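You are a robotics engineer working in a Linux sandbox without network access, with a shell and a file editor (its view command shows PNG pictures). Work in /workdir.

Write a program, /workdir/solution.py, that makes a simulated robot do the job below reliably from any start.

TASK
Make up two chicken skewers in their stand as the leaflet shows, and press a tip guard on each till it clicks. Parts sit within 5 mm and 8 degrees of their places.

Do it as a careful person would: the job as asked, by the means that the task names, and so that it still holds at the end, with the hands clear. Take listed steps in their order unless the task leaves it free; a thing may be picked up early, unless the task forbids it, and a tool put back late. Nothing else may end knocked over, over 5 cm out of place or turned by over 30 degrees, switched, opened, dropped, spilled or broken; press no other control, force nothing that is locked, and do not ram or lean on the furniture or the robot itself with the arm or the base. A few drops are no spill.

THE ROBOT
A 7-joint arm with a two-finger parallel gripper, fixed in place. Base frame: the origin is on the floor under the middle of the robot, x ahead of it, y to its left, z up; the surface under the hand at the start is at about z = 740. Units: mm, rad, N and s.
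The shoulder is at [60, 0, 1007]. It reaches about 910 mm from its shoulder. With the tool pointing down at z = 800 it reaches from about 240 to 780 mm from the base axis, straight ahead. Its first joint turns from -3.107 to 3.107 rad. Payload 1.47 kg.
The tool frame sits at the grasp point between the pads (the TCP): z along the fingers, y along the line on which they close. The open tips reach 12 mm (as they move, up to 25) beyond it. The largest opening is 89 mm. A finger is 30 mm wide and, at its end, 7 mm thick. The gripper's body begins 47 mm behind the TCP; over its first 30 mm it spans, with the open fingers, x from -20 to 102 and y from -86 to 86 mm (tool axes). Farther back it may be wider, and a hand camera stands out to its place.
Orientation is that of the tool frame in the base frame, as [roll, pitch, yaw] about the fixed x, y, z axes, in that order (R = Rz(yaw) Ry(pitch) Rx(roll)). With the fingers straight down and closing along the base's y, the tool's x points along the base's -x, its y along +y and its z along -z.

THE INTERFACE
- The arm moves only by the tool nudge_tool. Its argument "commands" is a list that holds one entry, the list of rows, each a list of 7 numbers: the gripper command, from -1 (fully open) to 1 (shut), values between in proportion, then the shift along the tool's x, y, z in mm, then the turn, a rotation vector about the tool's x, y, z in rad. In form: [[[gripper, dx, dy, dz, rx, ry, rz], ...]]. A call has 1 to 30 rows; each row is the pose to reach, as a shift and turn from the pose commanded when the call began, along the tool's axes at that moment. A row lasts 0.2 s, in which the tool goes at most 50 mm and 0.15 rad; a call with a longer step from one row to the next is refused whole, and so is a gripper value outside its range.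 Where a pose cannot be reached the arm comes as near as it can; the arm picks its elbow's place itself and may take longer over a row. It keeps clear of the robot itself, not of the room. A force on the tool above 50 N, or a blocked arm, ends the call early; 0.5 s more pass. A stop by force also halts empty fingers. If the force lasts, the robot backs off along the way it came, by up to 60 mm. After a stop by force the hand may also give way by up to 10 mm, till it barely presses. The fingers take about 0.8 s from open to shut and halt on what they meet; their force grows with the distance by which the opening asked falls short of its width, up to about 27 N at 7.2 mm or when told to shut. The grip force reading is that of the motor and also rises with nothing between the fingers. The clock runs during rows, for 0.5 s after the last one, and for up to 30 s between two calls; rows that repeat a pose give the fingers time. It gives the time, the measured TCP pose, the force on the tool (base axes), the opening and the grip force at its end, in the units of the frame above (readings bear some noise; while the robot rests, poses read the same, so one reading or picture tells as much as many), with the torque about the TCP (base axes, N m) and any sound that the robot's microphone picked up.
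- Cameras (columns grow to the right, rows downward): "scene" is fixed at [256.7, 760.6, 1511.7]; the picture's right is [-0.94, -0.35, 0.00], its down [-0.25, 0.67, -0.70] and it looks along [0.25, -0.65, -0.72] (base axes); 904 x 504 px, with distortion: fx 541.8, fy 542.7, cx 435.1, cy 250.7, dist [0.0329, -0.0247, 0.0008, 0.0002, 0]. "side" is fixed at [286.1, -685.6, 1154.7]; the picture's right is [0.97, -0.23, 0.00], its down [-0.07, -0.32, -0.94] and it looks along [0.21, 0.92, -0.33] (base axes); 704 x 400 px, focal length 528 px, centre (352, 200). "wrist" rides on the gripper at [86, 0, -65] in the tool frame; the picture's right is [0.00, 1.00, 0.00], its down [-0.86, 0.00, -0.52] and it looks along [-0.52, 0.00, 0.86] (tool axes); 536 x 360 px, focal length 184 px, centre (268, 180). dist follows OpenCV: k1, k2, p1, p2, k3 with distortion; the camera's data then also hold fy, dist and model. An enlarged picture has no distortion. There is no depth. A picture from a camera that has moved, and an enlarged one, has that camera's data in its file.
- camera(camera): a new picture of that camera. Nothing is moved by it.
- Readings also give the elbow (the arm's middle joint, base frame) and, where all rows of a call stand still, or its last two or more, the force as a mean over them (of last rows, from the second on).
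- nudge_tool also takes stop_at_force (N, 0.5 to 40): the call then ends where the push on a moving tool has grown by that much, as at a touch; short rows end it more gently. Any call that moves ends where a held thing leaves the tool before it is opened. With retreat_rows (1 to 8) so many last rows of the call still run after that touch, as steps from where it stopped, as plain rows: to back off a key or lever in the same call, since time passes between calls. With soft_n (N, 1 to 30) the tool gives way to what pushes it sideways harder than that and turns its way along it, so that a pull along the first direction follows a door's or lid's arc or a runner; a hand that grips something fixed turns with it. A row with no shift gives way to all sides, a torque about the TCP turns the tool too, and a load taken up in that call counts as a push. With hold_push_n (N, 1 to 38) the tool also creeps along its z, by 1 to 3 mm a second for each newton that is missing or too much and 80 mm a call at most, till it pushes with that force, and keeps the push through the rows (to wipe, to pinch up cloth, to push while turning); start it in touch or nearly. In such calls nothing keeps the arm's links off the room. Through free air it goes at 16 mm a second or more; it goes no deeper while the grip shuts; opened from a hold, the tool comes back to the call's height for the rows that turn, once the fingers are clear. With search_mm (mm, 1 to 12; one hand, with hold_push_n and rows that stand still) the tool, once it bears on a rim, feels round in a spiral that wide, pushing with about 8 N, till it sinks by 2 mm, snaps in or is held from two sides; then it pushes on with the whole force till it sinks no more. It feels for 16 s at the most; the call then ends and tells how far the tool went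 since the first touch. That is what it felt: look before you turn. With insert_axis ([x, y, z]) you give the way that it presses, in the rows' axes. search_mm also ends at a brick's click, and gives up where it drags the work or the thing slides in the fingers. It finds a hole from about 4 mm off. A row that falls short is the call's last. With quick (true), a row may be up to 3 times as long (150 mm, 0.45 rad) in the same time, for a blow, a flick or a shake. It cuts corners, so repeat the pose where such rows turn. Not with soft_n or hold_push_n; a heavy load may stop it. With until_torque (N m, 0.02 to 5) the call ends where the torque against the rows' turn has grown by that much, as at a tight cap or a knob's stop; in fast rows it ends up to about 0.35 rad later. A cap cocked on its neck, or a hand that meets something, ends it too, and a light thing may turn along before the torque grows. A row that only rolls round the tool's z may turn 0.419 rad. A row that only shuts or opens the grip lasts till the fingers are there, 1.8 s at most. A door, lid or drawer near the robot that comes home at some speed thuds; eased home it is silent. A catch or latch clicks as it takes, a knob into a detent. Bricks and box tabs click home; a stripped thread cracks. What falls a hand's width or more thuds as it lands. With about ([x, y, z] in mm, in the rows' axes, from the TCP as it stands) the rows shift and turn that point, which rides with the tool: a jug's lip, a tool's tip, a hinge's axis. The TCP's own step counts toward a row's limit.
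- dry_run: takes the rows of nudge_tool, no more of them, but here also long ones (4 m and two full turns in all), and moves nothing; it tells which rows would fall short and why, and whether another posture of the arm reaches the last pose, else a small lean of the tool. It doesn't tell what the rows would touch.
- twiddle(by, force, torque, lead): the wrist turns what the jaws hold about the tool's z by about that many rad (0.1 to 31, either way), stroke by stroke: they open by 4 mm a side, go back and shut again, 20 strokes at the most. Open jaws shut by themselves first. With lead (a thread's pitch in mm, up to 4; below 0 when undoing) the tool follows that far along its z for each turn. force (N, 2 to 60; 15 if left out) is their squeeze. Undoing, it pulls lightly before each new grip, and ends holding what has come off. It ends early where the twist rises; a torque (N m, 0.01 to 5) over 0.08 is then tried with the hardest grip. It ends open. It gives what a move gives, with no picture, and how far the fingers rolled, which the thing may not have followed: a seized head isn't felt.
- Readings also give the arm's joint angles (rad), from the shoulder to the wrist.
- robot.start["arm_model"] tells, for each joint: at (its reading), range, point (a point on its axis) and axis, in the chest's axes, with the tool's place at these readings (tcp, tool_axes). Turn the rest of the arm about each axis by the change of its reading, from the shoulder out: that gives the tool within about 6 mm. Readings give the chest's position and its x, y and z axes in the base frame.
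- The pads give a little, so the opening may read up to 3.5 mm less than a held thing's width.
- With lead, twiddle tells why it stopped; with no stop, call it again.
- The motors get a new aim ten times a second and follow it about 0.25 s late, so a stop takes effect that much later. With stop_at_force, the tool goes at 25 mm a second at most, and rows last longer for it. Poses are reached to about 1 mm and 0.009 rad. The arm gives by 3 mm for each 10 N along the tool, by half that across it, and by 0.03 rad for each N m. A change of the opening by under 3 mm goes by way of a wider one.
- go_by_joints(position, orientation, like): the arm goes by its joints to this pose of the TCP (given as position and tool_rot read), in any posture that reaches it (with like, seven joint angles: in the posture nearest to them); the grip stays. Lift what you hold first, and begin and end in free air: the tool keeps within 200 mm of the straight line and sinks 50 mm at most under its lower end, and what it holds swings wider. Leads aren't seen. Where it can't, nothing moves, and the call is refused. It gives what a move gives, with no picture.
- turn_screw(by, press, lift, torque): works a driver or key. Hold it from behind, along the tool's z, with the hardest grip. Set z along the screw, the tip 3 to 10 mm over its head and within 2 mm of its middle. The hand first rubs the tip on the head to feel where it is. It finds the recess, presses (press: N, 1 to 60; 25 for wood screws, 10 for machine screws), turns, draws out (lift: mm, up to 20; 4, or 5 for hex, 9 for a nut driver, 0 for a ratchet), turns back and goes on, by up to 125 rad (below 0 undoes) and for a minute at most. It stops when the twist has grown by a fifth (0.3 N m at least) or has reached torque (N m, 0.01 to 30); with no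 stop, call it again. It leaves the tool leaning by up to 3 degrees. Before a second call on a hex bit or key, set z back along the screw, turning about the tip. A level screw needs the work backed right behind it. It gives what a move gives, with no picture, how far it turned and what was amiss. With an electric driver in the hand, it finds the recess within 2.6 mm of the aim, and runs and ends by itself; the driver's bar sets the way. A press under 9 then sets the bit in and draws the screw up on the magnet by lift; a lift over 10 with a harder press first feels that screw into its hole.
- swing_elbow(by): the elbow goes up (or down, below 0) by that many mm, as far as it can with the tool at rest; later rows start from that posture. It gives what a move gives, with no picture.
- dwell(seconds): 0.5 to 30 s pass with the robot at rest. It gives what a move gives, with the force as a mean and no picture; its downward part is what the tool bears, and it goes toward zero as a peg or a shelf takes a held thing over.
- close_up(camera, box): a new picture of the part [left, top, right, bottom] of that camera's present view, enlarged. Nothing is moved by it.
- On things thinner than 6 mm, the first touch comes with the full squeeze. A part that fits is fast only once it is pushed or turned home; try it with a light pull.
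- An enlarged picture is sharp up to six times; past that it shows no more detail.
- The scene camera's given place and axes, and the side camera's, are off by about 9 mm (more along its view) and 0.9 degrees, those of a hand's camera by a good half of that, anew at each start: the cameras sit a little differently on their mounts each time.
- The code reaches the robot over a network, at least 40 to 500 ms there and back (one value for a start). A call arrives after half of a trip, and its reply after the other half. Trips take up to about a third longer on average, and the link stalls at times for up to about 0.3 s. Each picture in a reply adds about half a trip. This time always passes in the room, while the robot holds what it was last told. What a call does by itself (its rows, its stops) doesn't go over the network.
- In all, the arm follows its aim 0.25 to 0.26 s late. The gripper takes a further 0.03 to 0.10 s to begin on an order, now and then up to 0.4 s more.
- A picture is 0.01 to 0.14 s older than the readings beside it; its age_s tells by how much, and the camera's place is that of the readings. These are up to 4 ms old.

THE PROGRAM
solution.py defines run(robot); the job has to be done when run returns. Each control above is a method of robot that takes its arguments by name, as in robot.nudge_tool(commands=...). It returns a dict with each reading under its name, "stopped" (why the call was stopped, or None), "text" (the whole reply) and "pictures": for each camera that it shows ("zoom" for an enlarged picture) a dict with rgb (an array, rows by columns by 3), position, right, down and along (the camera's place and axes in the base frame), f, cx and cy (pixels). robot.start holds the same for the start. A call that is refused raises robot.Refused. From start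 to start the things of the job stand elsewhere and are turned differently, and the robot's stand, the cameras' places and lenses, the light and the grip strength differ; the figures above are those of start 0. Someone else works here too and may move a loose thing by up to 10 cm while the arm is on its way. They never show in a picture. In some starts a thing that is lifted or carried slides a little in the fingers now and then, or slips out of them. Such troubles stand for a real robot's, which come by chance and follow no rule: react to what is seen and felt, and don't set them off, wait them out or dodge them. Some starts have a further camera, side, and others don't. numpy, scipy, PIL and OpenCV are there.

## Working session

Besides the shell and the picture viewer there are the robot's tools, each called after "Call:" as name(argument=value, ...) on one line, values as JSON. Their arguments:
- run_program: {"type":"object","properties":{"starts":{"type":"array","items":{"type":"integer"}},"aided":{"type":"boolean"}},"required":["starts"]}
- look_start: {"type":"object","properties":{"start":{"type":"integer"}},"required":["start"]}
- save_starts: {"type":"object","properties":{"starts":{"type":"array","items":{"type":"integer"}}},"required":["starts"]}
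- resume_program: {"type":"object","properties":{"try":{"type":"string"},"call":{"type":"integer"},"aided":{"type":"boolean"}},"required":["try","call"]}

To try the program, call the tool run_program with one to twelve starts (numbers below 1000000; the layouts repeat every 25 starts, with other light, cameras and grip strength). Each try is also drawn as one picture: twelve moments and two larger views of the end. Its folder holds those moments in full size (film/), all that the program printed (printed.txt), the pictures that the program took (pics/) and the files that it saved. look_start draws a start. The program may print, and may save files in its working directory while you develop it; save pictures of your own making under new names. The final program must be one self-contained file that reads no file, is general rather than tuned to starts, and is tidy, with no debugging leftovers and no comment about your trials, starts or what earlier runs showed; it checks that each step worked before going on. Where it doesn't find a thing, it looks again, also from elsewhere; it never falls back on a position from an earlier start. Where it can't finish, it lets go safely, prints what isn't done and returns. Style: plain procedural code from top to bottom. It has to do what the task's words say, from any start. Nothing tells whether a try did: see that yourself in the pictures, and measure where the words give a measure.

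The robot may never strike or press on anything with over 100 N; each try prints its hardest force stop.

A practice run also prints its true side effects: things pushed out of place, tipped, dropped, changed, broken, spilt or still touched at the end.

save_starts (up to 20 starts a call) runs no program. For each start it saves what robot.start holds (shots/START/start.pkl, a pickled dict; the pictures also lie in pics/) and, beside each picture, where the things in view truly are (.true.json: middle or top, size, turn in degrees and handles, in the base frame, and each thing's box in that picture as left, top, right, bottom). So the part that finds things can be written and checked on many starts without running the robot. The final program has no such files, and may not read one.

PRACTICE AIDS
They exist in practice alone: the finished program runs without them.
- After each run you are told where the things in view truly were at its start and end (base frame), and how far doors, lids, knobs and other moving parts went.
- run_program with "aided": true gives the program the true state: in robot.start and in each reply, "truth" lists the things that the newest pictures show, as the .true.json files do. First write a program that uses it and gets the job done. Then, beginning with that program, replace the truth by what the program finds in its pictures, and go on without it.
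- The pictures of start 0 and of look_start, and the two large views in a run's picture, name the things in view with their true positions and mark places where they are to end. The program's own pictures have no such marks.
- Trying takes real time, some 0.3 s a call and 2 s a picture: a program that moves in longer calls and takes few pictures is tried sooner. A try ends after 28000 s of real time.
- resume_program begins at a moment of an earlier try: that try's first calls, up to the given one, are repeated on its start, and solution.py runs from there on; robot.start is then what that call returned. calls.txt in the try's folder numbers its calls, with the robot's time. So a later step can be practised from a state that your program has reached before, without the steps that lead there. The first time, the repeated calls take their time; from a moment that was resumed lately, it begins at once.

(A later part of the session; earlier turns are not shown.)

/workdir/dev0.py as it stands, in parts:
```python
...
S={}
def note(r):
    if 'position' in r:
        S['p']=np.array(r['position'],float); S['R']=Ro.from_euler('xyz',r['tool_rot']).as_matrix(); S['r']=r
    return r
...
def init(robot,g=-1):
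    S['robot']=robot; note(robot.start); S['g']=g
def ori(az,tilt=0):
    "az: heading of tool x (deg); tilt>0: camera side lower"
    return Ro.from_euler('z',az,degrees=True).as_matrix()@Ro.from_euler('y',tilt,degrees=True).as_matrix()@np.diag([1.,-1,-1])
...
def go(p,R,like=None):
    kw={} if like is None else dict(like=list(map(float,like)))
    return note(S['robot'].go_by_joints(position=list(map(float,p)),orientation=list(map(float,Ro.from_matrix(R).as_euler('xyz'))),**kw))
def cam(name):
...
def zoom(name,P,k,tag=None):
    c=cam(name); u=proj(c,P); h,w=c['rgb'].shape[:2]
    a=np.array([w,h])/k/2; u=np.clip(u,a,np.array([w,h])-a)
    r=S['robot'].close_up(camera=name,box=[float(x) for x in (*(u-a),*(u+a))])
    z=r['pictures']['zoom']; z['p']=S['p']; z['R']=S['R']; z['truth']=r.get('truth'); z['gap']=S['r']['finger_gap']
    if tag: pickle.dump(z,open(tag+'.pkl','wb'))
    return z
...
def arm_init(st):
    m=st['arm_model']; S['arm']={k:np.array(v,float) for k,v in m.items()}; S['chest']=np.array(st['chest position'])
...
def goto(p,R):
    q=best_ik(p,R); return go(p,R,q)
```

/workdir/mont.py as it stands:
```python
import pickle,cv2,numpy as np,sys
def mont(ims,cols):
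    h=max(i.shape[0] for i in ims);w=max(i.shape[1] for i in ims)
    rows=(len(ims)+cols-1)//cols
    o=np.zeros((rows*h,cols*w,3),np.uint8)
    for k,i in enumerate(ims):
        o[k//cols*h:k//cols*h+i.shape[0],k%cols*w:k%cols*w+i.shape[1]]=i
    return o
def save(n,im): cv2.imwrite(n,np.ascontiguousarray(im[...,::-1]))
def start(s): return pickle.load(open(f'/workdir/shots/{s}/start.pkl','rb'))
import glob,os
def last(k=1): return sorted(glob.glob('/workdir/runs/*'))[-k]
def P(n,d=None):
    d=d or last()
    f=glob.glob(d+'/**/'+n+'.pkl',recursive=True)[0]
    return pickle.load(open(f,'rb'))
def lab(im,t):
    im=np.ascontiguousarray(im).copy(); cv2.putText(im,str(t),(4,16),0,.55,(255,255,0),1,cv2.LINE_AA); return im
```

View /workdir/v/a.png

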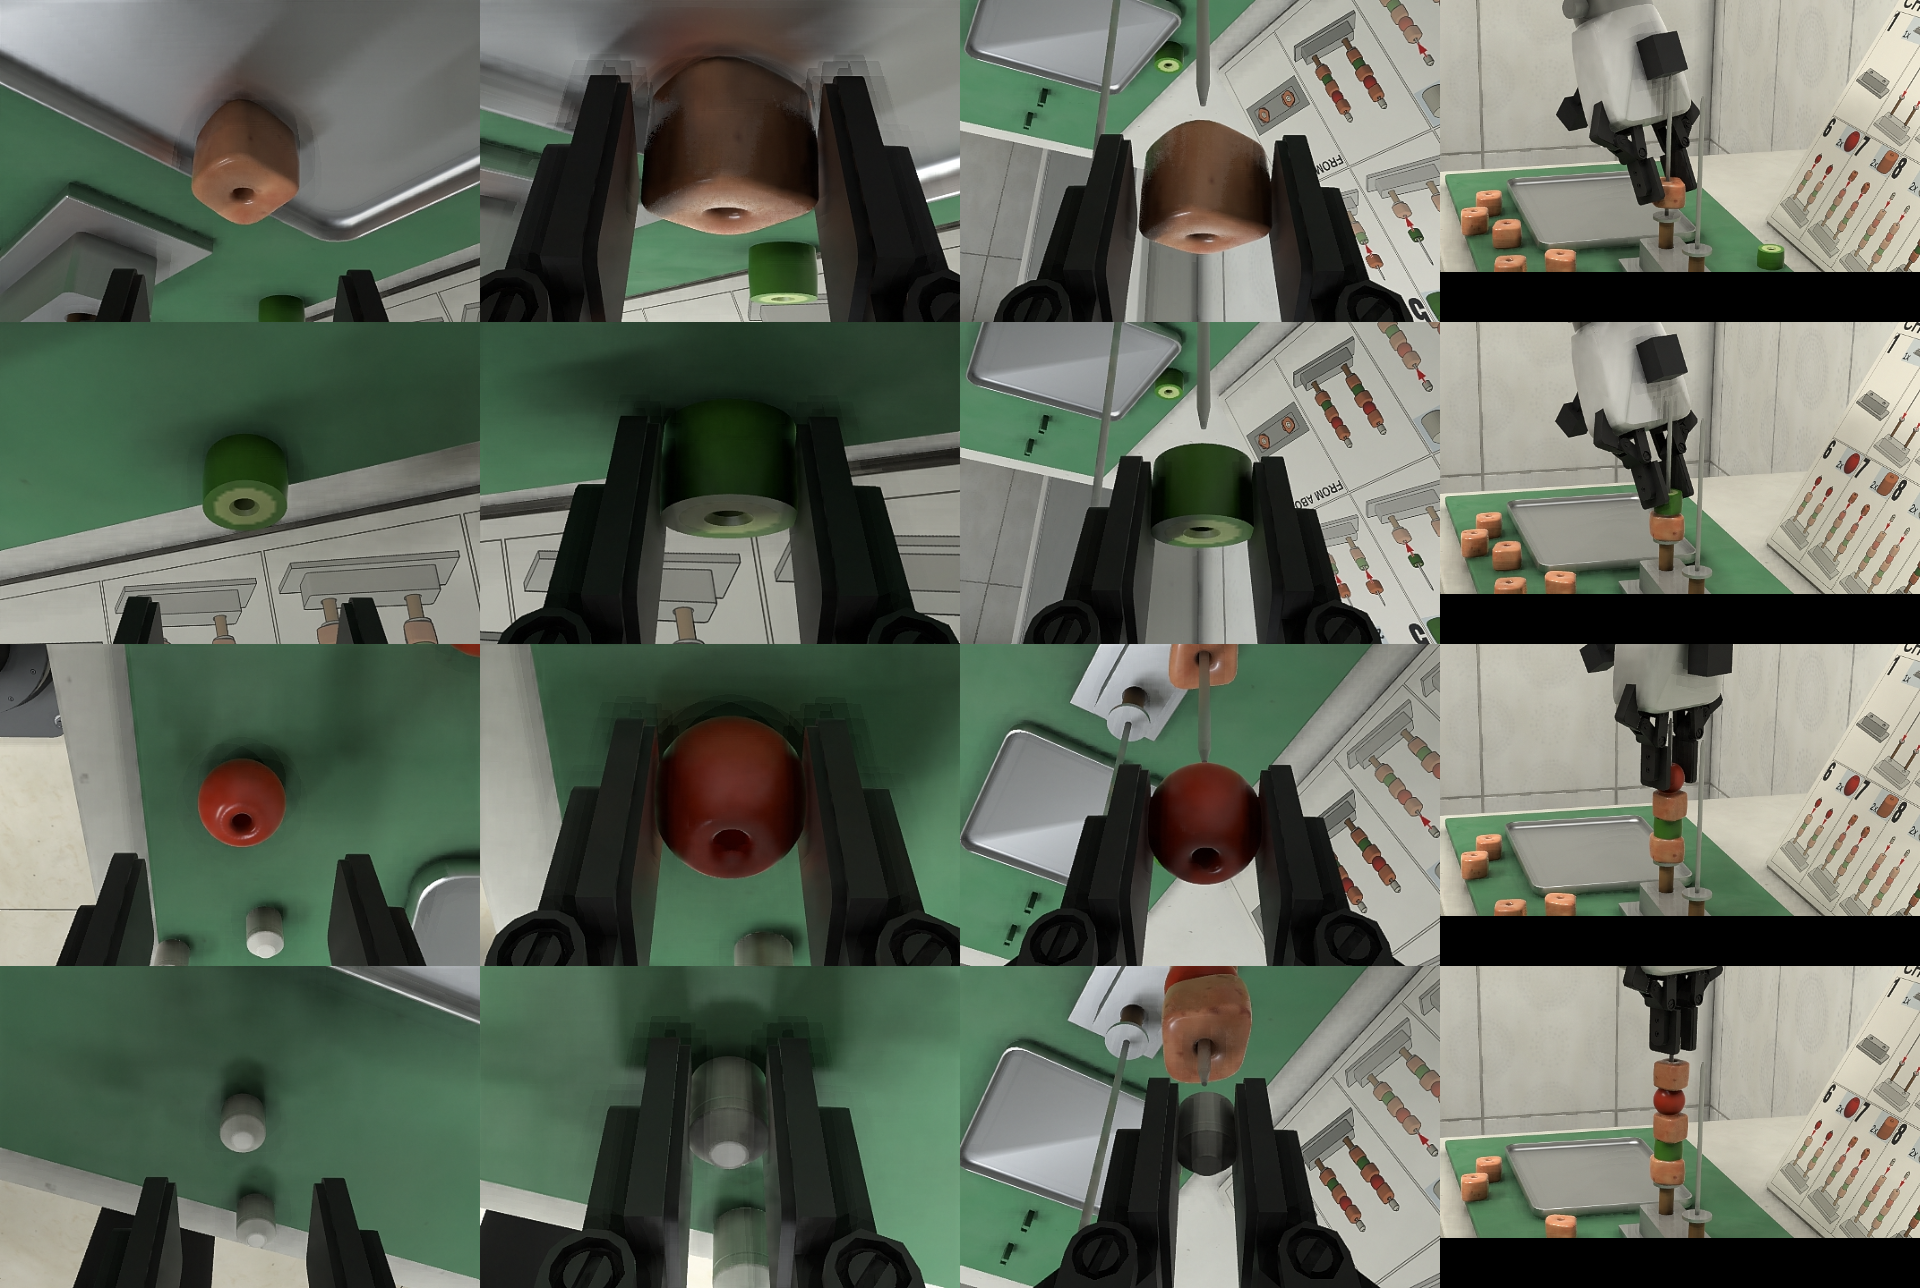

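```bash
cd /workdir && cat >> mont.py <<'E'
import json
def truth(s):
    th={}
    for f in glob.glob(f'/workdir/shots/{s}/pics/*.true.json'):
        for t in json.load(open(f))['things']: th[(t['name'],tuple(t['centre']))]=t
    return list(th.values())
def board_of(T):
    sk=[t for t in T if t['name']=='steel skewer']
    a=np.radians(sk[0]['yaw']+90); B=np.array([[np.cos(a),-np.sin(a),0],[np.sin(a),np.cos(a),0],[0,0,1]])
    m=np.mean([t['centre'] for t in sk],0)+B@[9,350,0]; m[2]=0
    return m,B
E
python3 -c "
from mont import *
ims=[]
fx=set()
for s in range(40):
    T=truth(s); m,B=board_of(T)
    im=np.full((200,400,3),255,np.uint8)
    px=lambda p:(int(200-p[1]/2.8),int(120-p[0]/2.8))
    for c,w in (((0,0),(300,880)),((20,0),(70,180)),((30,-200),(150,150)),((0,240),(170,230))):
        cv2.rectangle(im,px(np.array(c)-np.array(w)/2),px(np.array(c)+np.array(w)/2),(0,0,0))
    for t in T:
        p=B.T@(t['centre']-m)
        col={'chicken cube':(255,150,80),'green pepper ring':(0,150,0),'cherry tomato':(255,0,0),'tip guard':(0,0,255)}.get(t['name'])
        if col:
            if 'cube' in t['name']:
                a=np.radians(t['yaw'])-np.arctan2(B[1,0],B[0,0])
                cv2.fillPoly(im,[np.array([px(p[:2]+20*np.array([np.cos(a+np.pi/4+k*np.pi/2),np.sin(a+np.pi/4+k*np.pi/2)])) for k in range(4)])],col)
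            else: cv2.circle(im,px(p),int(t['size'][1]/5.6+.5),col,-1)
            if t['tilt'] or t['foot_top_z'][0] not in (754,758): print(s,t['name'][:7],p.round(),t['tilt'],t['foot_top_z'],end=' | ')
        elif t['name']=='steel skewer': cv2.line(im,px(p-[96,0,0]),px(p+[96,0,0]),(0,0,0))
        else: fx.add((t['name'],tuple((p/2).round()*2),tuple(t['foot_top_z'])))
    if s<30: ims.append(lab(im,s))
for f in fx: print(f[0],[float(x) for x in f[1]],f[2])
save('v/a.png',mont(ims,5))
"
cat > e4.py <<'E'
def run(robot):
    init(robot); arm_init(robot.start)
    R=ori(120,25); p=np.array([520,200,1000.])
    goto(p,R)
    def err(t): print(t,S['p']-p,Ro.from_matrix(S['R']@R.T).as_rotvec())
    err('go')
    for d in [(0,0,-20),(0,0,-20),(0,0,0),(0,0,0),(0,0,-.01),(0,0,-.2),(0,0,-.5),(0,0,-1),(0,0,-1),(0,0,-3),(0,0,-3),(.5,0,0),(.5,0,0),(.5,0,0),(-.5,0,0),(-.5,0,0),(0,0,20),(0,0,-20),(0,0,20),(0,0,-20)]:
        e=R.T@np.array(d,float); p=p+d
        note(robot.nudge_tool(commands=[[[-1,*map(float,e*k/2),0,0,0] for k in (1,2)]])); err(d)
    for i in range(3):
        note(robot.dwell(seconds=1)); err('dwell')
    for i in range(4):
        p=p+[0,0,-2]; go(p,R,S['r']['joint angles']); err('go')
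    for i in range(4):
        d=(0,0,-4); e=R.T@np.array(d,float); p=p+d
        note(robot.nudge_tool(commands=[[[-1,*map(float,e*k/2),0,0,0] for k in (1,2,2,2,2,2)]],stop_at_force=5)); err('held')
E
cat dev0.py e4.py > solution.py
```

```text
1 chicken [-175.  -64.  755.] 90 [740.0, 769.0] | 3 chicken [-176.  159.  755.] 90 [740.0, 769.0] | 3 tip gua [-160.   43.  749.] 0 [740.0, 758.0] | 4 green p [-169. -422.  752.] 90 [735.0, 769.0] | 4 cherry  [-164.   12.  752.] 0 [740.0, 765.0] | 4 tip gua [-168. -192.  749.] 0 [740.0, 758.0] | 5 green p [ -72. -457.  749.] 0 [740.0, 758.0] | 5 tip gua [-172. -289.  749.] 0 [740.0, 758.0] | 6 cherry  [ 120. -200.  767.] 6 [753.0, 781.0] | 6 tip gua [-165. -227.  749.] 0 [740.0, 758.0] | 8 tip gua [-170. -298.  749.] 0 [740.0, 758.0] | 9 tip gua [-166. -253.  749.] 0 [740.0, 758.0] | 10 green p [ -43. -465.  752.] 90 [735.0, 769.0] | 10 tip gua [-163.  -91.  749.] 0 [740.0, 758.0] | 13 tip gua [ -53. -460.  749.] 0 [740.0, 758.0] | 14 green p [-163. -212.  749.] 0 [740.0, 758.0] | 14 tip gua [ -98. -462.  749.] 0 [740.0, 758.0] | 15 green p [-165. -230.  749.] 0 [740.0, 758.0] | 15 tip gua [-164.   -1.  749.] 0 [740.0, 758.0] | 16 chicken [-167.   62.  758.] 35 [740.0, 776.0] | 16 green p [-168. -350.  752.] 90 [735.0, 769.0] | 16 tip gua [  -4. -455.  749.] 0 [740.0, 758.0] | 18 green p [-165. -177.  754.] 38 [737.0, 772.0] | 20 tip gua [-172.  -71.  749.] 0 [740.0, 758.0] | 21 tip gua [-169.   -6.  749.] 0 [740.0, 758.0] | 26 chicken [-175.  -64.  755.] 90 [740.0, 769.0] | 28 chicken [-176.  159.  755.] 90 [740.0, 769.0] | 28 tip gua [-160.   43.  749.] 0 [740.0, 758.0] | 29 green p [-169. -423.  752.] 90 [735.0, 769.0] | 29 cherry  [-164.   12.  752.] 0 [740.0, 765.0] | 29 tip gua [-168. -192.  749.] 0 [740.0, 758.0] | 30 green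 p [ -72. -457.  749.] 0 [740.0, 758.0] | 30 tip gua [-172. -289.  749.] 0 [740.0, 758.0] | 31 cherry  [ 120. -200.  767.] 6 [753.0, 781.0] | 31 tip gua [-165. -227.  749.] 0 [740.0, 758.0] | 33 tip gua [-170. -298.  749.] 0 [740.0, 758.0] | 34 tip gua [-166. -253.  749.] 0 [740.0, 758.0] | 35 green p [ -43. -465.  752.] 90 [735.0, 769.0] | 35 tip gua [-163.  -91.  749.] 0 [740.0, 758.0] | 38 tip gua [ -53. -460.  749.] 0 [740.0, 758.0] | 39 green p [-163. -212.  749.] 0 [740.0, 758.0] | 39 tip gua [ -98. -462.  749.] 0 [740.0, 758.0] | steel meat tray [0.0, 250.0, 760.0] (754.0, 766.0)
skewer stand [20.0, 0.0, 772.0] (754.0, 788.0)
steel vegetable tray [30.0, -200.0, 760.0] (754.0, 766.0)
long green board [0.0, -0.0, 756.0] (740.0, 772.0)
```

View /workdir/v/a.png

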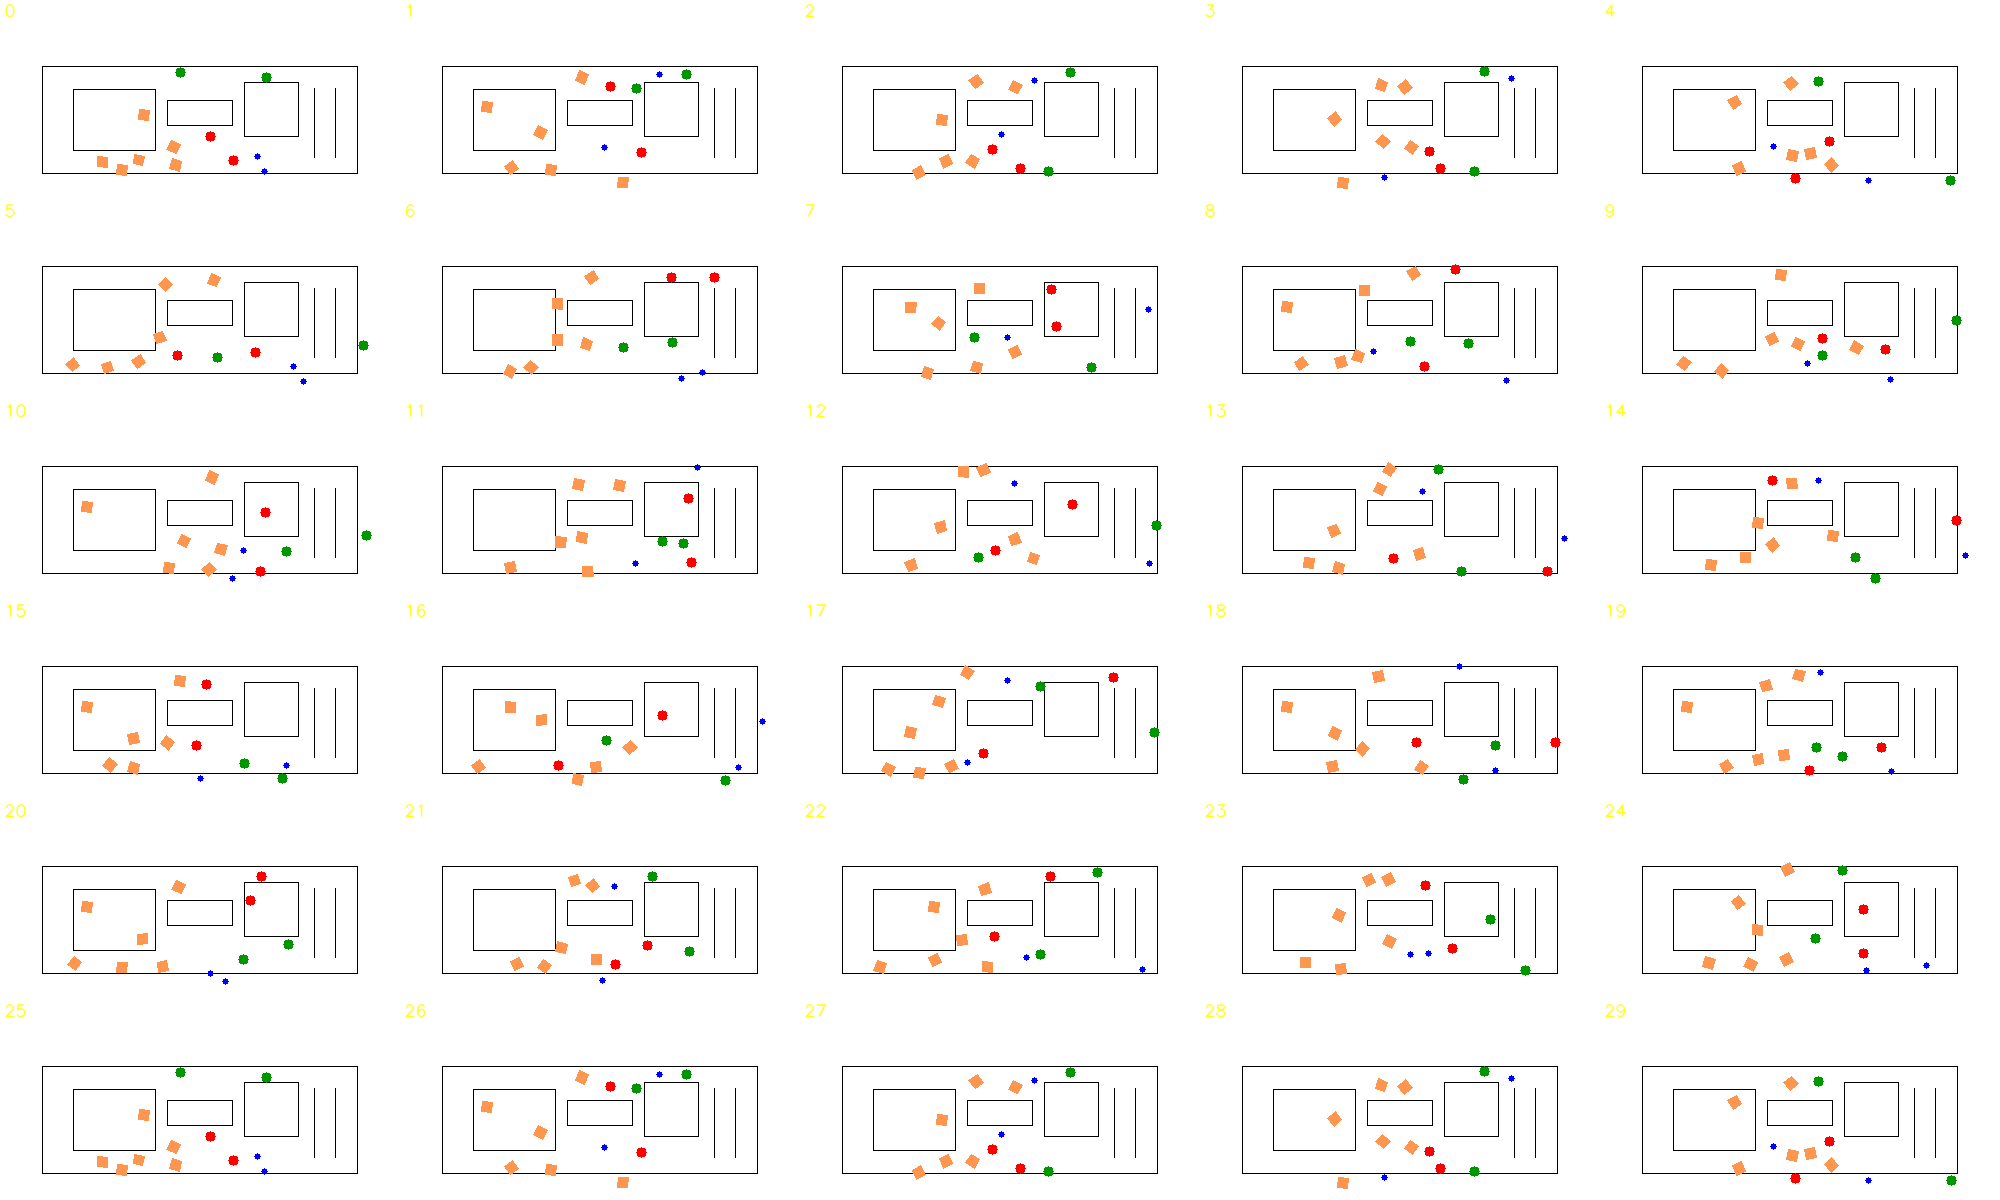

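Call:
run_program(starts=[0], aided=true)

```text
start 0: the program ran to its end; ended at 40 s after 32 calls; force stops 0; side effects: none; picture: runs/008_start0/film.png
truly, at the start (base frame, mm): steel skewer middle [541.0, -130.0, 771.0], turned -90.0 degrees; chicken cube middle [564.0, 347.0, 770.0], turned -4.0 degrees; green pepper ring middle [670.0, 3.0, 763.0], turned 124.0 degrees; chicken cube middle [424.0, 258.0, 766.0], turned 75.0 degrees; cherry tomato middle [504.0, 162.0, 766.0], turned 161.0 degrees; chicken cube middle [438.0, 361.0, 766.0], turned -101.0 degrees; steel skewer middle [541.0, -190.0, 771.0], turned -90.0 degrees; chicken cube middle [474.0, 264.0, 766.0], turned -25.0 degrees; green pepper ring middle [682.0, 246.0, 763.0], turned 70.0 degrees; chicken cube middle [433.0, 463.0, 766.0], turned 85.0 degrees; cherry tomato middle [437.0, 97.0, 766.0], turned 51.0 degrees; chicken cube middle [410.0, 408.0, 766.0], turned 85.0 degrees; tip guard middle [407.0, 10.0, 763.0], turned -17.0 degrees; tip guard middle [447.0, 30.0, 763.0], turned -78.0 degrees; steel vegetable tray middle [580.0, -10.0, 760.0], turned -90.0 degrees; skewer stand middle [570.0, 190.0, 771.0], turned -90.0 degrees
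truly, at the end (base frame, mm): steel skewer middle [541.0, -130.0, 771.0], turned -90.0 degrees; chicken cube middle [564.0, 347.0, 770.0], turned -4.0 degrees; green pepper ring middle [670.0, 3.0, 763.0], turned 124.0 degrees; chicken cube middle [424.0, 258.0, 766.0], turned 75.0 degrees; cherry tomato middle [504.0, 162.0, 766.0], turned 161.0 degrees; chicken cube middle [438.0, 361.0, 766.0], turned -101.0 degrees; steel skewer middle [541.0, -190.0, 771.0], turned -90.0 degrees; chicken cube middle [474.0, 264.0, 766.0], turned -25.0 degrees; green pepper ring middle [682.0, 246.0, 763.0], turned 70.0 degrees; chicken cube middle [433.0, 463.0, 766.0], turned 85.0 degrees; cherry tomato middle [437.0, 97.0, 766.0], turned 51.0 degrees; chicken cube middle [410.0, 408.0, 766.0], turned 85.0 degrees; tip guard middle [407.0, 10.0, 763.0], turned -17.0 degrees; tip guard middle [447.0, 30.0, 763.0], turned -78.0 degrees; skewer stand middle [570.0, 190.0, 771.0], turned -90.0 degrees; long green board middle [550.0, 190.0, 756.0], turned -90.0 degrees
go [ 0.5  0.3 -0.1] [ 0.002 -0.001 -0.001]
(0, 0, -20) [ 0.3  0.  -0.3] [ 0.001 -0.001 -0.001]
(0, 0, -20) [-0.3 -0.3  0. ] [ 0.001 -0.001 -0.001]
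(0, 0, 0) [-0.4 -0.2  0.3] [ 0.003 -0.    -0.001]
(0, 0, 0) [-0.4 -0.2  0.2] [ 0.003 -0.    -0.001]
(0, 0, -0.01) [-0.4  -0.2   0.21] [ 0.003 -0.    -0.001]
(0, 0, -0.2) [-0.4  -0.2   0.41] [ 0.003 -0.    -0.001]
(0, 0, -0.5) [-0.3  -0.1  -0.29] [ 0.003 -0.    -0.001]
(0, 0, -1) [-0.2  -0.2  -0.19] [ 0.003 -0.    -0.001]
(0, 0, -1) [-0.3  -0.3  -0.39] [ 0.003 -0.    -0.001]
(0, 0, -3) [-0.2   0.1   0.21] [ 0.003 -0.    -0.001]
(0, 0, -3) [-0.6  -0.2  -0.09] [ 0.003 -0.    -0.001]
(0.5, 0, 0) [-1.   -0.1   0.21] [ 0.003 -0.    -0.001]
(0.5, 0, 0) [-0.2   0.1   0.21] [ 0.003 -0.    -0.001]
(0.5, 0, 0) [-0.8   0.1   0.21] [ 0.003 -0.    -0.001]
(-0.5, 0, 0) [-0.3   0.1   0.21] [ 0.003 -0.    -0.001]
(-0.5, 0, 0) [0.2  0.1  0.21] [ 0.003 -0.    -0.001]
(0, 0, 20) [ 0.2  -0.2   0.01] [ 0.003 -0.     0.001]
(0, 0, -20) [-0.3   0.    0.11] [ 0.002 -0.001 -0.001]
(0, 0, 20) [-1.    0.1  -0.79] [ 0.002 -0.001  0.   ]
(0, 0, -20) [-0.6   0.4  -0.19] [ 0.002 -0.001 -0.001]
dwell [-0.5   0.6   0.11] [ 0.002 -0.001 -0.001]
dwell [-0.5   0.6   0.01] [ 0.002 -0.001 -0.001]
dwell [-0.5   0.6   0.01] [ 0.002 -0.001 -0.001]
go [-0.2  -0.9  -0.29] [ 0.002 -0.001 -0.001]
go [-0.2  -0.6  -0.19] [ 0.002 -0.001 -0.001]
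go [-0.1  -0.7  -0.19] [ 0.002 -0.001 -0.001]
go [-0.3  -0.5  -0.09] [ 0.002 -0.001 -0.001]
held [-0.2  -0.1   0.01] [ 0.002 -0.001 -0.001]
held [-0.2  -0.4  -0.19] [ 0.002 -0.001 -0.001]
held [-0.2  -0.1   0.21] [ 0.002 -0.001 -0.001]
held [ 0.1   0.2  -0.29] [ 0.002 -0.001 -0.001]
```

```bash
cd /workdir && df -h . | tail -1 && cat > e5.py <<'E'
import json
LOG=[]
def shot(tag,P,k):
    z=zoom('wrist',P,k); LOG.append(dict(tag=tag,aim=list(map(float,P)),p=list(S['p']),R=S['R'].tolist(),gap=z['gap']))
    json.dump(LOG,open('log.json','w'))
def look(target,eye,rel=0,off=8):
    az=np.degrees(np.arctan2(target[1],target[0]-60))+rel
    u=np.array([np.cos(np.radians(az)),np.sin(np.radians(az)),0])
    tilt=np.degrees(np.arctan2((eye-target)@u,eye[2]-target[2]))-31+off
    R=ori(az,tilt); goto(eye-R@[86,0,-65],R)
def eyes(c):
    d=np.r_[c[:2]-[60,0],0]; r=np.linalg.norm(d); u=d/r; v=np.array([-u[1],u[0],0])
    m=np.array([60,0,1104])+u*np.clip(r,440,640)
    return [m-60*u-140*v,m+110*u,m-60*u+140*v]
def run(robot):
    init(robot); arm_init(robot.start); cam('wrist')
    T=robot.start['truth']; json.dump(T,open('truth.json','w'))
    sk=[t for t in T if t['name']=='steel skewer']
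    B=Ro.from_euler('z',sk[0]['yaw']+90,degrees=True).as_matrix()
    ms=np.mean([t['centre'] for t in sk],0); m=ms+B@[9,350,0]; m[2]=754
    look(m,m+[0,0,450]); shot('board',m,1.02)
    st=m+B@[20,0,34]
    for rel,tilt,h,lat in ((0,-25,200,0),(130,20,140,30),(130,-10,260,-50),(60,0,160,0),(-60,-25,260,60),(-130,20,140,-30),(-130,-5,200,40)):
        az=np.radians(np.degrees(np.arctan2(st[1],st[0]-60))+rel); R=ori(np.degrees(az),tilt)
        eye=st+np.array([np.cos(az),np.sin(az),0])*h*np.tan(np.radians(tilt+22))+[0,0,h]+R[:,1]*lat
        try: goto(eye-R@[86,0,-65],R)
        except robot.Refused as e: print('refused',rel,tilt,e); continue
        shot('cal',st,np.linalg.norm(eye-st)/85)
    for y in (320,0,-320):
        c=m+B@[0,y,0]
        for e in eyes(c):
            try: look(c,e)
            except robot.Refused as x: print('refused',y,x); continue
            shot('survey',c,1.5)
    for i,t in list(enumerate(T))+[(99,dict(name='pair',centre=ms))]:
        if t['name'] in ('chicken cube','green pepper ring','cherry tomato','tip guard','pair'):
            c=np.array(t['centre'])
            for e in eyes(c):
                try: look(c,e)
                except robot.Refused as x: print('refused',i,x); continue
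                shot(i,c,6 if i<99 else 2.6)
E
cat dev0.py e5.py > solution.py
```

```text
/dev/vda        252G  1.7G   80G   3% /
```

Call:
run_program(starts=[1,3,4,16,18,23], aided=true)

```text
start 1: the program ran to its end; ended at 141 s after 113 calls; force stops 0; side effects: none; picture: runs/009_start1/film.png
truly, at the start (base frame, mm): steel skewer middle [474.0, 291.0, 771.0], turned -45.0 degrees; chicken cube middle [303.0, 643.0, 766.0], turned -67.0 degrees; green pepper ring middle [515.0, 442.0, 763.0], turned 85.0 degrees; chicken cube middle [58.0, 522.0, 766.0], turned 131.0 degrees; cherry tomato middle [342.0, 569.0, 766.0], turned -169.0 degrees; chicken cube middle [-15.0, 605.0, 766.0], turned 172.0 degrees; steel skewer middle [517.0, 248.0, 771.0], turned -45.0 degrees; chicken cube middle [176.0, 354.0, 755.0], turned -139.0 degrees; green pepper ring middle [389.0, 512.0, 763.0], turned 65.0 degrees; chicken cube middle [57.0, 772.0, 770.0], turned -52.0 degrees; cherry tomato middle [273.0, 376.0, 766.0], turned 123.0 degrees; chicken cube middle [112.0, 616.0, 770.0], turned 108.0 degrees; tip guard middle [462.0, 496.0, 763.0], turned -22.0 degrees; tip guard middle [208.0, 460.0, 763.0], turned -60.0 degrees; skewer stand middle [269.0, 537.0, 771.0], turned -45.0 degrees; long green board middle [255.0, 523.0, 756.0], turned -45.0 degrees
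truly, at the end (base frame, mm): steel skewer middle [474.0, 291.0, 771.0], turned -45.0 degrees; chicken cube middle [303.0, 643.0, 766.0], turned -67.0 degrees; green pepper ring middle [515.0, 442.0, 763.0], turned 85.0 degrees; chicken cube middle [58.0, 522.0, 766.0], turned 131.0 degrees; cherry tomato middle [342.0, 569.0, 766.0], turned -169.0 degrees; chicken cube middle [-15.0, 605.0, 766.0], turned 172.0 degrees; steel skewer middle [517.0, 248.0, 771.0], turned -45.0 degrees; chicken cube middle [176.0, 354.0, 755.0], turned -139.0 degrees; green pepper ring middle [389.0, 512.0, 763.0], turned 65.0 degrees; chicken cube middle [57.0, 772.0, 770.0], turned -52.0 degrees; cherry tomato middle [273.0, 376.0, 766.0], turned 123.0 degrees; chicken cube middle [112.0, 616.0, 770.0], turned 108.0 degrees; tip guard middle [462.0, 496.0, 763.0], turned -22.0 degrees; tip guard middle [208.0, 460.0, 763.0], turned -60.0 degrees; steel vegetable tray middle [417.0, 403.0, 760.0], turned -45.0 degrees; skewer stand middle [269.0, 537.0, 771.0], turned -45.0 degrees

start 3: the program ran to its end; ended at 149 s after 112 calls; force stops 0; side effects: none; picture: runs/009_start3/film.png
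truly, at the start (base frame, mm): steel skewer middle [510.0, 255.0, 771.0], turned -45.0 degrees; chicken cube middle [258.0, 412.0, 766.0], turned 98.0 degrees; green pepper ring middle [335.0, 239.0, 763.0], turned -16.0 degrees; chicken cube middle [365.0, 543.0, 766.0], turned 87.0 degrees; cherry tomato middle [285.0, 368.0, 766.0], turned -133.0 degrees; chicken cube middle [53.0, 476.0, 755.0], turned -142.0 degrees; steel skewer middle [552.0, 213.0, 771.0], turned -45.0 degrees; chicken cube middle [214.0, 479.0, 766.0], turned -177.0 degrees; green pepper ring middle [552.0, 416.0, 763.0], turned 71.0 degrees; chicken cube middle [163.0, 619.0, 770.0], turned 84.0 degrees; cherry tomato middle [274.0, 311.0, 766.0], turned 72.0 degrees; chicken cube middle [322.0, 593.0, 766.0], turned 116.0 degrees; tip guard middle [146.0, 405.0, 749.0], turned 21.0 degrees; tip guard middle [593.0, 349.0, 763.0], turned -144.0 degrees; steel vegetable tray middle [453.0, 368.0, 760.0], turned -45.0 degrees; skewer stand middle [304.0, 502.0, 771.0], turned -45.0 degrees
truly, at the end (base frame, mm): steel skewer middle [510.0, 255.0, 771.0], turned -45.0 degrees; chicken cube middle [258.0, 412.0, 766.0], turned 98.0 degrees; green pepper ring middle [335.0, 239.0, 763.0], turned -16.0 degrees; chicken cube middle [365.0, 543.0, 766.0], turned 87.0 degrees; cherry tomato middle [285.0, 368.0, 766.0], turned -133.0 degrees; chicken cube middle [53.0, 476.0, 755.0], turned -142.0 degrees; steel skewer middle [552.0, 213.0, 771.0], turned -45.0 degrees; chicken cube middle [214.0, 479.0, 766.0], turned -177.0 degrees; green pepper ring middle [552.0, 416.0, 763.0], turned 71.0 degrees; chicken cube middle [163.0, 619.0, 770.0], turned 84.0 degrees; cherry tomato middle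 [274.0, 311.0, 766.0], turned 72.0 degrees; chicken cube middle [322.0, 593.0, 766.0], turned 116.0 degrees; tip guard middle [146.0, 405.0, 749.0], turned 21.0 degrees; tip guard middle [593.0, 349.0, 763.0], turned -144.0 degrees; steel vegetable tray middle [453.0, 368.0, 760.0], turned -45.0 degrees; skewer stand middle [304.0, 502.0, 771.0], turned -45.0 degrees
refused 5 it found no way there; nothing moved

start 4: the program ran to its end; ended at 138 s after 113 calls; force stops 0; side effects: none; picture: runs/009_start4/film.png
truly, at the start (base frame, mm): steel skewer middle [441.0, -130.0, 771.0], turned -90.0 degrees; chicken cube middle [324.0, 101.0, 766.0], turned -136.0 degrees; green pepper ring middle [559.0, 137.0, 763.0], turned -35.0 degrees; chicken cube middle [500.0, 373.0, 770.0], turned -56.0 degrees; cherry tomato middle [389.0, 108.0, 766.0], turned -38.0 degrees; chicken cube middle [351.0, 211.0, 766.0], turned -8.0 degrees; steel skewer middle [441.0, -190.0, 771.0], turned -90.0 degrees; chicken cube middle [356.0, 161.0, 766.0], turned 10.0 degrees; green pepper ring middle [281.0, -232.0, 752.0], turned -88.0 degrees; chicken cube middle [553.0, 215.0, 766.0], turned 39.0 degrees; cherry tomato middle [286.0, 202.0, 752.0], turned 163.0 degrees; chicken cube middle [314.0, 361.0, 766.0], turned 113.0 degrees; tip guard middle [375.0, 265.0, 763.0], turned -37.0 degrees; tip guard middle [282.0, -2.0, 749.0], turned 51.0 degrees; skewer stand middle [470.0, 190.0, 771.0], turned -90.0 degrees; long green board middle [450.0, 190.0, 756.0], turned -90.0 degrees
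truly, at the end (base frame, mm): steel skewer middle [441.0, -130.0, 771.0], turned -90.0 degrees; chicken cube middle [324.0, 101.0, 766.0], turned -136.0 degrees; green pepper ring middle [559.0, 137.0, 763.0], turned -35.0 degrees; chicken cube middle [500.0, 373.0, 770.0], turned -56.0 degrees; cherry tomato middle [389.0, 108.0, 766.0], turned -38.0 degrees; chicken cube middle [351.0, 211.0, 766.0], turned -8.0 degrees; steel skewer middle [441.0, -190.0, 771.0], turned -90.0 degrees; chicken cube middle [356.0, 161.0, 766.0], turned 10.0 degrees; green pepper ring middle [281.0, -232.0, 752.0], turned -88.0 degrees; chicken cube middle [553.0, 215.0, 766.0], turned 39.0 degrees; cherry tomato middle [286.0, 202.0, 752.0], turned 163.0 degrees; chicken cube middle [314.0, 361.0, 766.0], turned 113.0 degrees; tip guard middle [375.0, 265.0, 763.0], turned -37.0 degrees; tip guard middle [282.0, -2.0, 749.0], turned 51.0 degrees; steel vegetable tray middle [480.0, -10.0, 760.0], turned -90.0 degrees; skewer stand middle [470.0, 190.0, 771.0], turned -90.0 degrees

start 16: the program ran to its end; ended at 143 s after 111 calls; force stops 0; side effects: none; picture: runs/009_start16/film.png
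truly, at the start (base frame, mm): steel skewer middle [441.0, -230.0, 771.0], turned -90.0 degrees; chicken cube middle [372.0, 6.0, 766.0], turned -136.0 degrees; green pepper ring middle [393.0, 73.0, 763.0], turned 172.0 degrees; chicken cube middle [283.0, 152.0, 758.0], turned 80.0 degrees; cherry tomato middle [463.0, -86.0, 770.0], turned -82.0 degrees; chicken cube middle [486.0, 340.0, 770.0], turned -2.0 degrees; steel skewer middle [441.0, -290.0, 771.0], turned -90.0 degrees; chicken cube middle [318.0, 101.0, 766.0], turned -172.0 degrees; green pepper ring middle [282.0, -260.0, 752.0], turned 89.0 degrees; chicken cube middle [450.0, 254.0, 770.0], turned -177.0 degrees; cherry tomato middle [322.0, 206.0, 766.0], turned 68.0 degrees; chicken cube middle [320.0, 430.0, 766.0], turned -50.0 degrees; tip guard middle [316.0, -299.0, 763.0], turned -6.0 degrees; tip guard middle [446.0, -365.0, 749.0], turned 16.0 degrees; skewer stand middle [470.0, 90.0, 771.0], turned -90.0 degrees; long green board middle [450.0, 90.0, 756.0], turned -90.0 degrees
truly, at the end (base frame, mm): steel skewer middle [441.0, -230.0, 771.0], turned -90.0 degrees; chicken cube middle [372.0, 6.0, 766.0], turned -136.0 degrees; green pepper ring middle [393.0, 73.0, 763.0], turned 172.0 degrees; chicken cube middle [283.0, 152.0, 758.0], turned 80.0 degrees; cherry tomato middle [463.0, -86.0, 770.0], turned -82.0 degrees; chicken cube middle [486.0, 340.0, 770.0], turned -2.0 degrees; steel skewer middle [441.0, -290.0, 771.0], turned -90.0 degrees; chicken cube middle [318.0, 101.0, 766.0], turned -172.0 degrees; green pepper ring middle [282.0, -260.0, 752.0], turned 89.0 degrees; chicken cube middle [450.0, 254.0, 770.0], turned -177.0 degrees; cherry tomato middle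 [322.0, 206.0, 766.0], turned 68.0 degrees; chicken cube middle [320.0, 430.0, 766.0], turned -50.0 degrees; tip guard middle [316.0, -299.0, 763.0], turned -6.0 degrees; tip guard middle [446.0, -365.0, 749.0], turned 16.0 degrees; steel vegetable tray middle [480.0, -110.0, 760.0], turned -90.0 degrees; skewer stand middle [470.0, 90.0, 771.0], turned -90.0 degrees
refused 8 it found no way there; nothing moved
refused 12 it found no way there; nothing moved

start 18: the program ran to its end; ended at 156 s after 112 calls; force stops 0; side effects: none; picture: runs/009_start18/film.png
truly, at the start (base frame, mm): steel skewer middle [397.0, -439.0, 771.0], turned -135.0 degrees; chicken cube middle [732.0, -64.0, 770.0], turned -160.0 degrees; green pepper ring middle [389.0, -359.0, 763.0], turned 156.0 degrees; chicken cube middle [492.0, -167.0, 766.0], turned -171.0 degrees; cherry tomato middle [278.0, -482.0, 766.0], turned -43.0 degrees; chicken cube middle [757.0, -263.0, 766.0], turned 147.0 degrees; steel skewer middle [354.0, -482.0, 771.0], turned -135.0 degrees; chicken cube middle [671.0, 6.0, 766.0], turned -122.0 degrees; green pepper ring middle [387.0, -228.0, 754.0], turned 41.0 degrees; chicken cube middle [878.0, -21.0, 770.0], turned -142.0 degrees; cherry tomato middle [552.0, -206.0, 766.0], turned 134.0 degrees; chicken cube middle [646.0, -88.0, 766.0], turned 1.0 degrees; tip guard middle [617.0, -443.0, 763.0], turned 105.0 degrees; tip guard middle [339.0, -308.0, 763.0], turned -171.0 degrees
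truly, at the end (base frame, mm): steel skewer middle [397.0, -439.0, 771.0], turned -135.0 degrees; chicken cube middle [732.0, -64.0, 770.0], turned -160.0 degrees; green pepper ring middle [389.0, -359.0, 763.0], turned 156.0 degrees; chicken cube middle [492.0, -167.0, 766.0], turned -171.0 degrees; cherry tomato middle [278.0, -482.0, 766.0], turned -43.0 degrees; chicken cube middle [757.0, -263.0, 766.0], turned 147.0 degrees; steel skewer middle [354.0, -482.0, 771.0], turned -135.0 degrees; chicken cube middle [671.0, 6.0, 766.0], turned -122.0 degrees; green pepper ring middle [387.0, -228.0, 754.0], turned 41.0 degrees; chicken cube middle [878.0, -21.0, 770.0], turned -142.0 degrees; cherry tomato middle [552.0, -206.0, 766.0], turned 134.0 degrees; chicken cube middle [646.0, -88.0, 766.0], turned 1.0 degrees; tip guard middle [617.0, -443.0, 763.0], turned 105.0 degrees; tip guard middle [339.0, -308.0, 763.0], turned -171.0 degrees; steel vegetable tray middle [509.0, -382.0, 760.0], turned -135.0 degrees; skewer stand middle [643.0, -233.0, 771.0], turned -135.0 degrees
refused 13 it found no way there; nothing moved

start 23: the program ran to its end; ended at 132 s after 113 calls; force stops 0; side effects: none; picture: runs/009_start23/film.png
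truly, at the start (base frame, mm): steel skewer middle [391.0, -80.0, 771.0], turned -90.0 degrees; chicken cube middle [413.0, 411.0, 770.0], turned -115.0 degrees; green pepper ring middle [260.0, -111.0, 763.0], turned 154.0 degrees; chicken cube middle [281.0, 505.0, 766.0], turned -89.0 degrees; cherry tomato middle [496.0, 170.0, 766.0], turned 109.0 degrees; chicken cube middle [513.0, 273.0, 766.0], turned -150.0 degrees; steel skewer middle [391.0, -140.0, 771.0], turned -90.0 degrees; chicken cube middle [339.0, 269.0, 766.0], turned -29.0 degrees; green pepper ring middle [402.0, -13.0, 767.0], turned 102.0 degrees; chicken cube middle [262.0, 405.0, 766.0], turned -85.0 degrees; cherry tomato middle [320.0, 93.0, 766.0], turned 50.0 degrees; chicken cube middle [512.0, 327.0, 766.0], turned -65.0 degrees; tip guard middle [303.0, 210.0, 763.0], turned 127.0 degrees; tip guard middle [306.0, 159.0, 763.0], turned 31.0 degrees; steel vegetable tray middle [430.0, 40.0, 760.0], turned -90.0 degrees; skewer stand middle [420.0, 240.0, 771.0], turned -90.0 degrees
truly, at the end (base frame, mm): steel skewer middle [391.0, -80.0, 771.0], turned -90.0 degrees; chicken cube middle [413.0, 411.0, 770.0], turned -115.0 degrees; green pepper ring middle [260.0, -111.0, 763.0], turned 154.0 degrees; chicken cube middle [281.0, 505.0, 766.0], turned -89.0 degrees; cherry tomato middle [496.0, 170.0, 766.0], turned 109.0 degrees; chicken cube middle [513.0, 273.0, 766.0], turned -150.0 degrees; steel skewer middle [391.0, -140.0, 771.0], turned -90.0 degrees; chicken cube middle [339.0, 269.0, 766.0], turned -29.0 degrees; green pepper ring middle [402.0, -13.0, 767.0], turned 102.0 degrees; chicken cube middle [262.0, 405.0, 766.0], turned -85.0 degrees; cherry tomato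 middle [320.0, 93.0, 766.0], turned 50.0 degrees; chicken cube middle [512.0, 327.0, 766.0], turned -65.0 degrees; tip guard middle [303.0, 210.0, 763.0], turned 127.0 degrees; tip guard middle [306.0, 159.0, 763.0], turned 31.0 degrees; steel vegetable tray middle [430.0, 40.0, 760.0], turned -90.0 degrees; skewer stand middle [420.0, 240.0, 771.0], turned -90.0 degrees
```

```bash
cd /workdir && cat >> mont.py <<'E'
def load_run(d):
    log=json.load(open(d+'/log.json')); fs=sorted(glob.glob(d+'/pics/*_zoom.png'),key=lambda f:int(os.path.basename(f).split('_')[0])); out=[]
    for l,f in zip(log,fs):
        c=json.load(open(f[:-3]+'json')); c={k:(np.array(v) if isinstance(v,list) else v) for k,v in c.items()}
        c['rgb']=cv2.imread(f)[...,::-1].copy(); c.update(l); out.append(c)
    return out,json.load(open(d+'/truth.json'))
E
python3 -c "
from mont import *
ims=[]
for s,tags in ((1,[7]),(3,[5,12,2]),(4,[8,10,13]),(16,[3,8,13]),(18,[8,9])):
    V,T=load_run(f'runs/009_start{s}')
    for t in tags:
        vs=[v for v in V if v['tag']==t]; vs=(vs+vs)[:3]
        ims+=[lab(v['rgb'][80:280,168:368],f'{s}:{t}') for v in vs]
save('v/a.png',mont(ims,9))
ims=[]
for s in (3,16):
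    V,T=load_run(f'runs/009_start{s}')
    ims+=[v['rgb'] for v in V[:4]+V[11:13]]
save('v/b.png',mont(ims,3))
"
```

```text
(no output)
```

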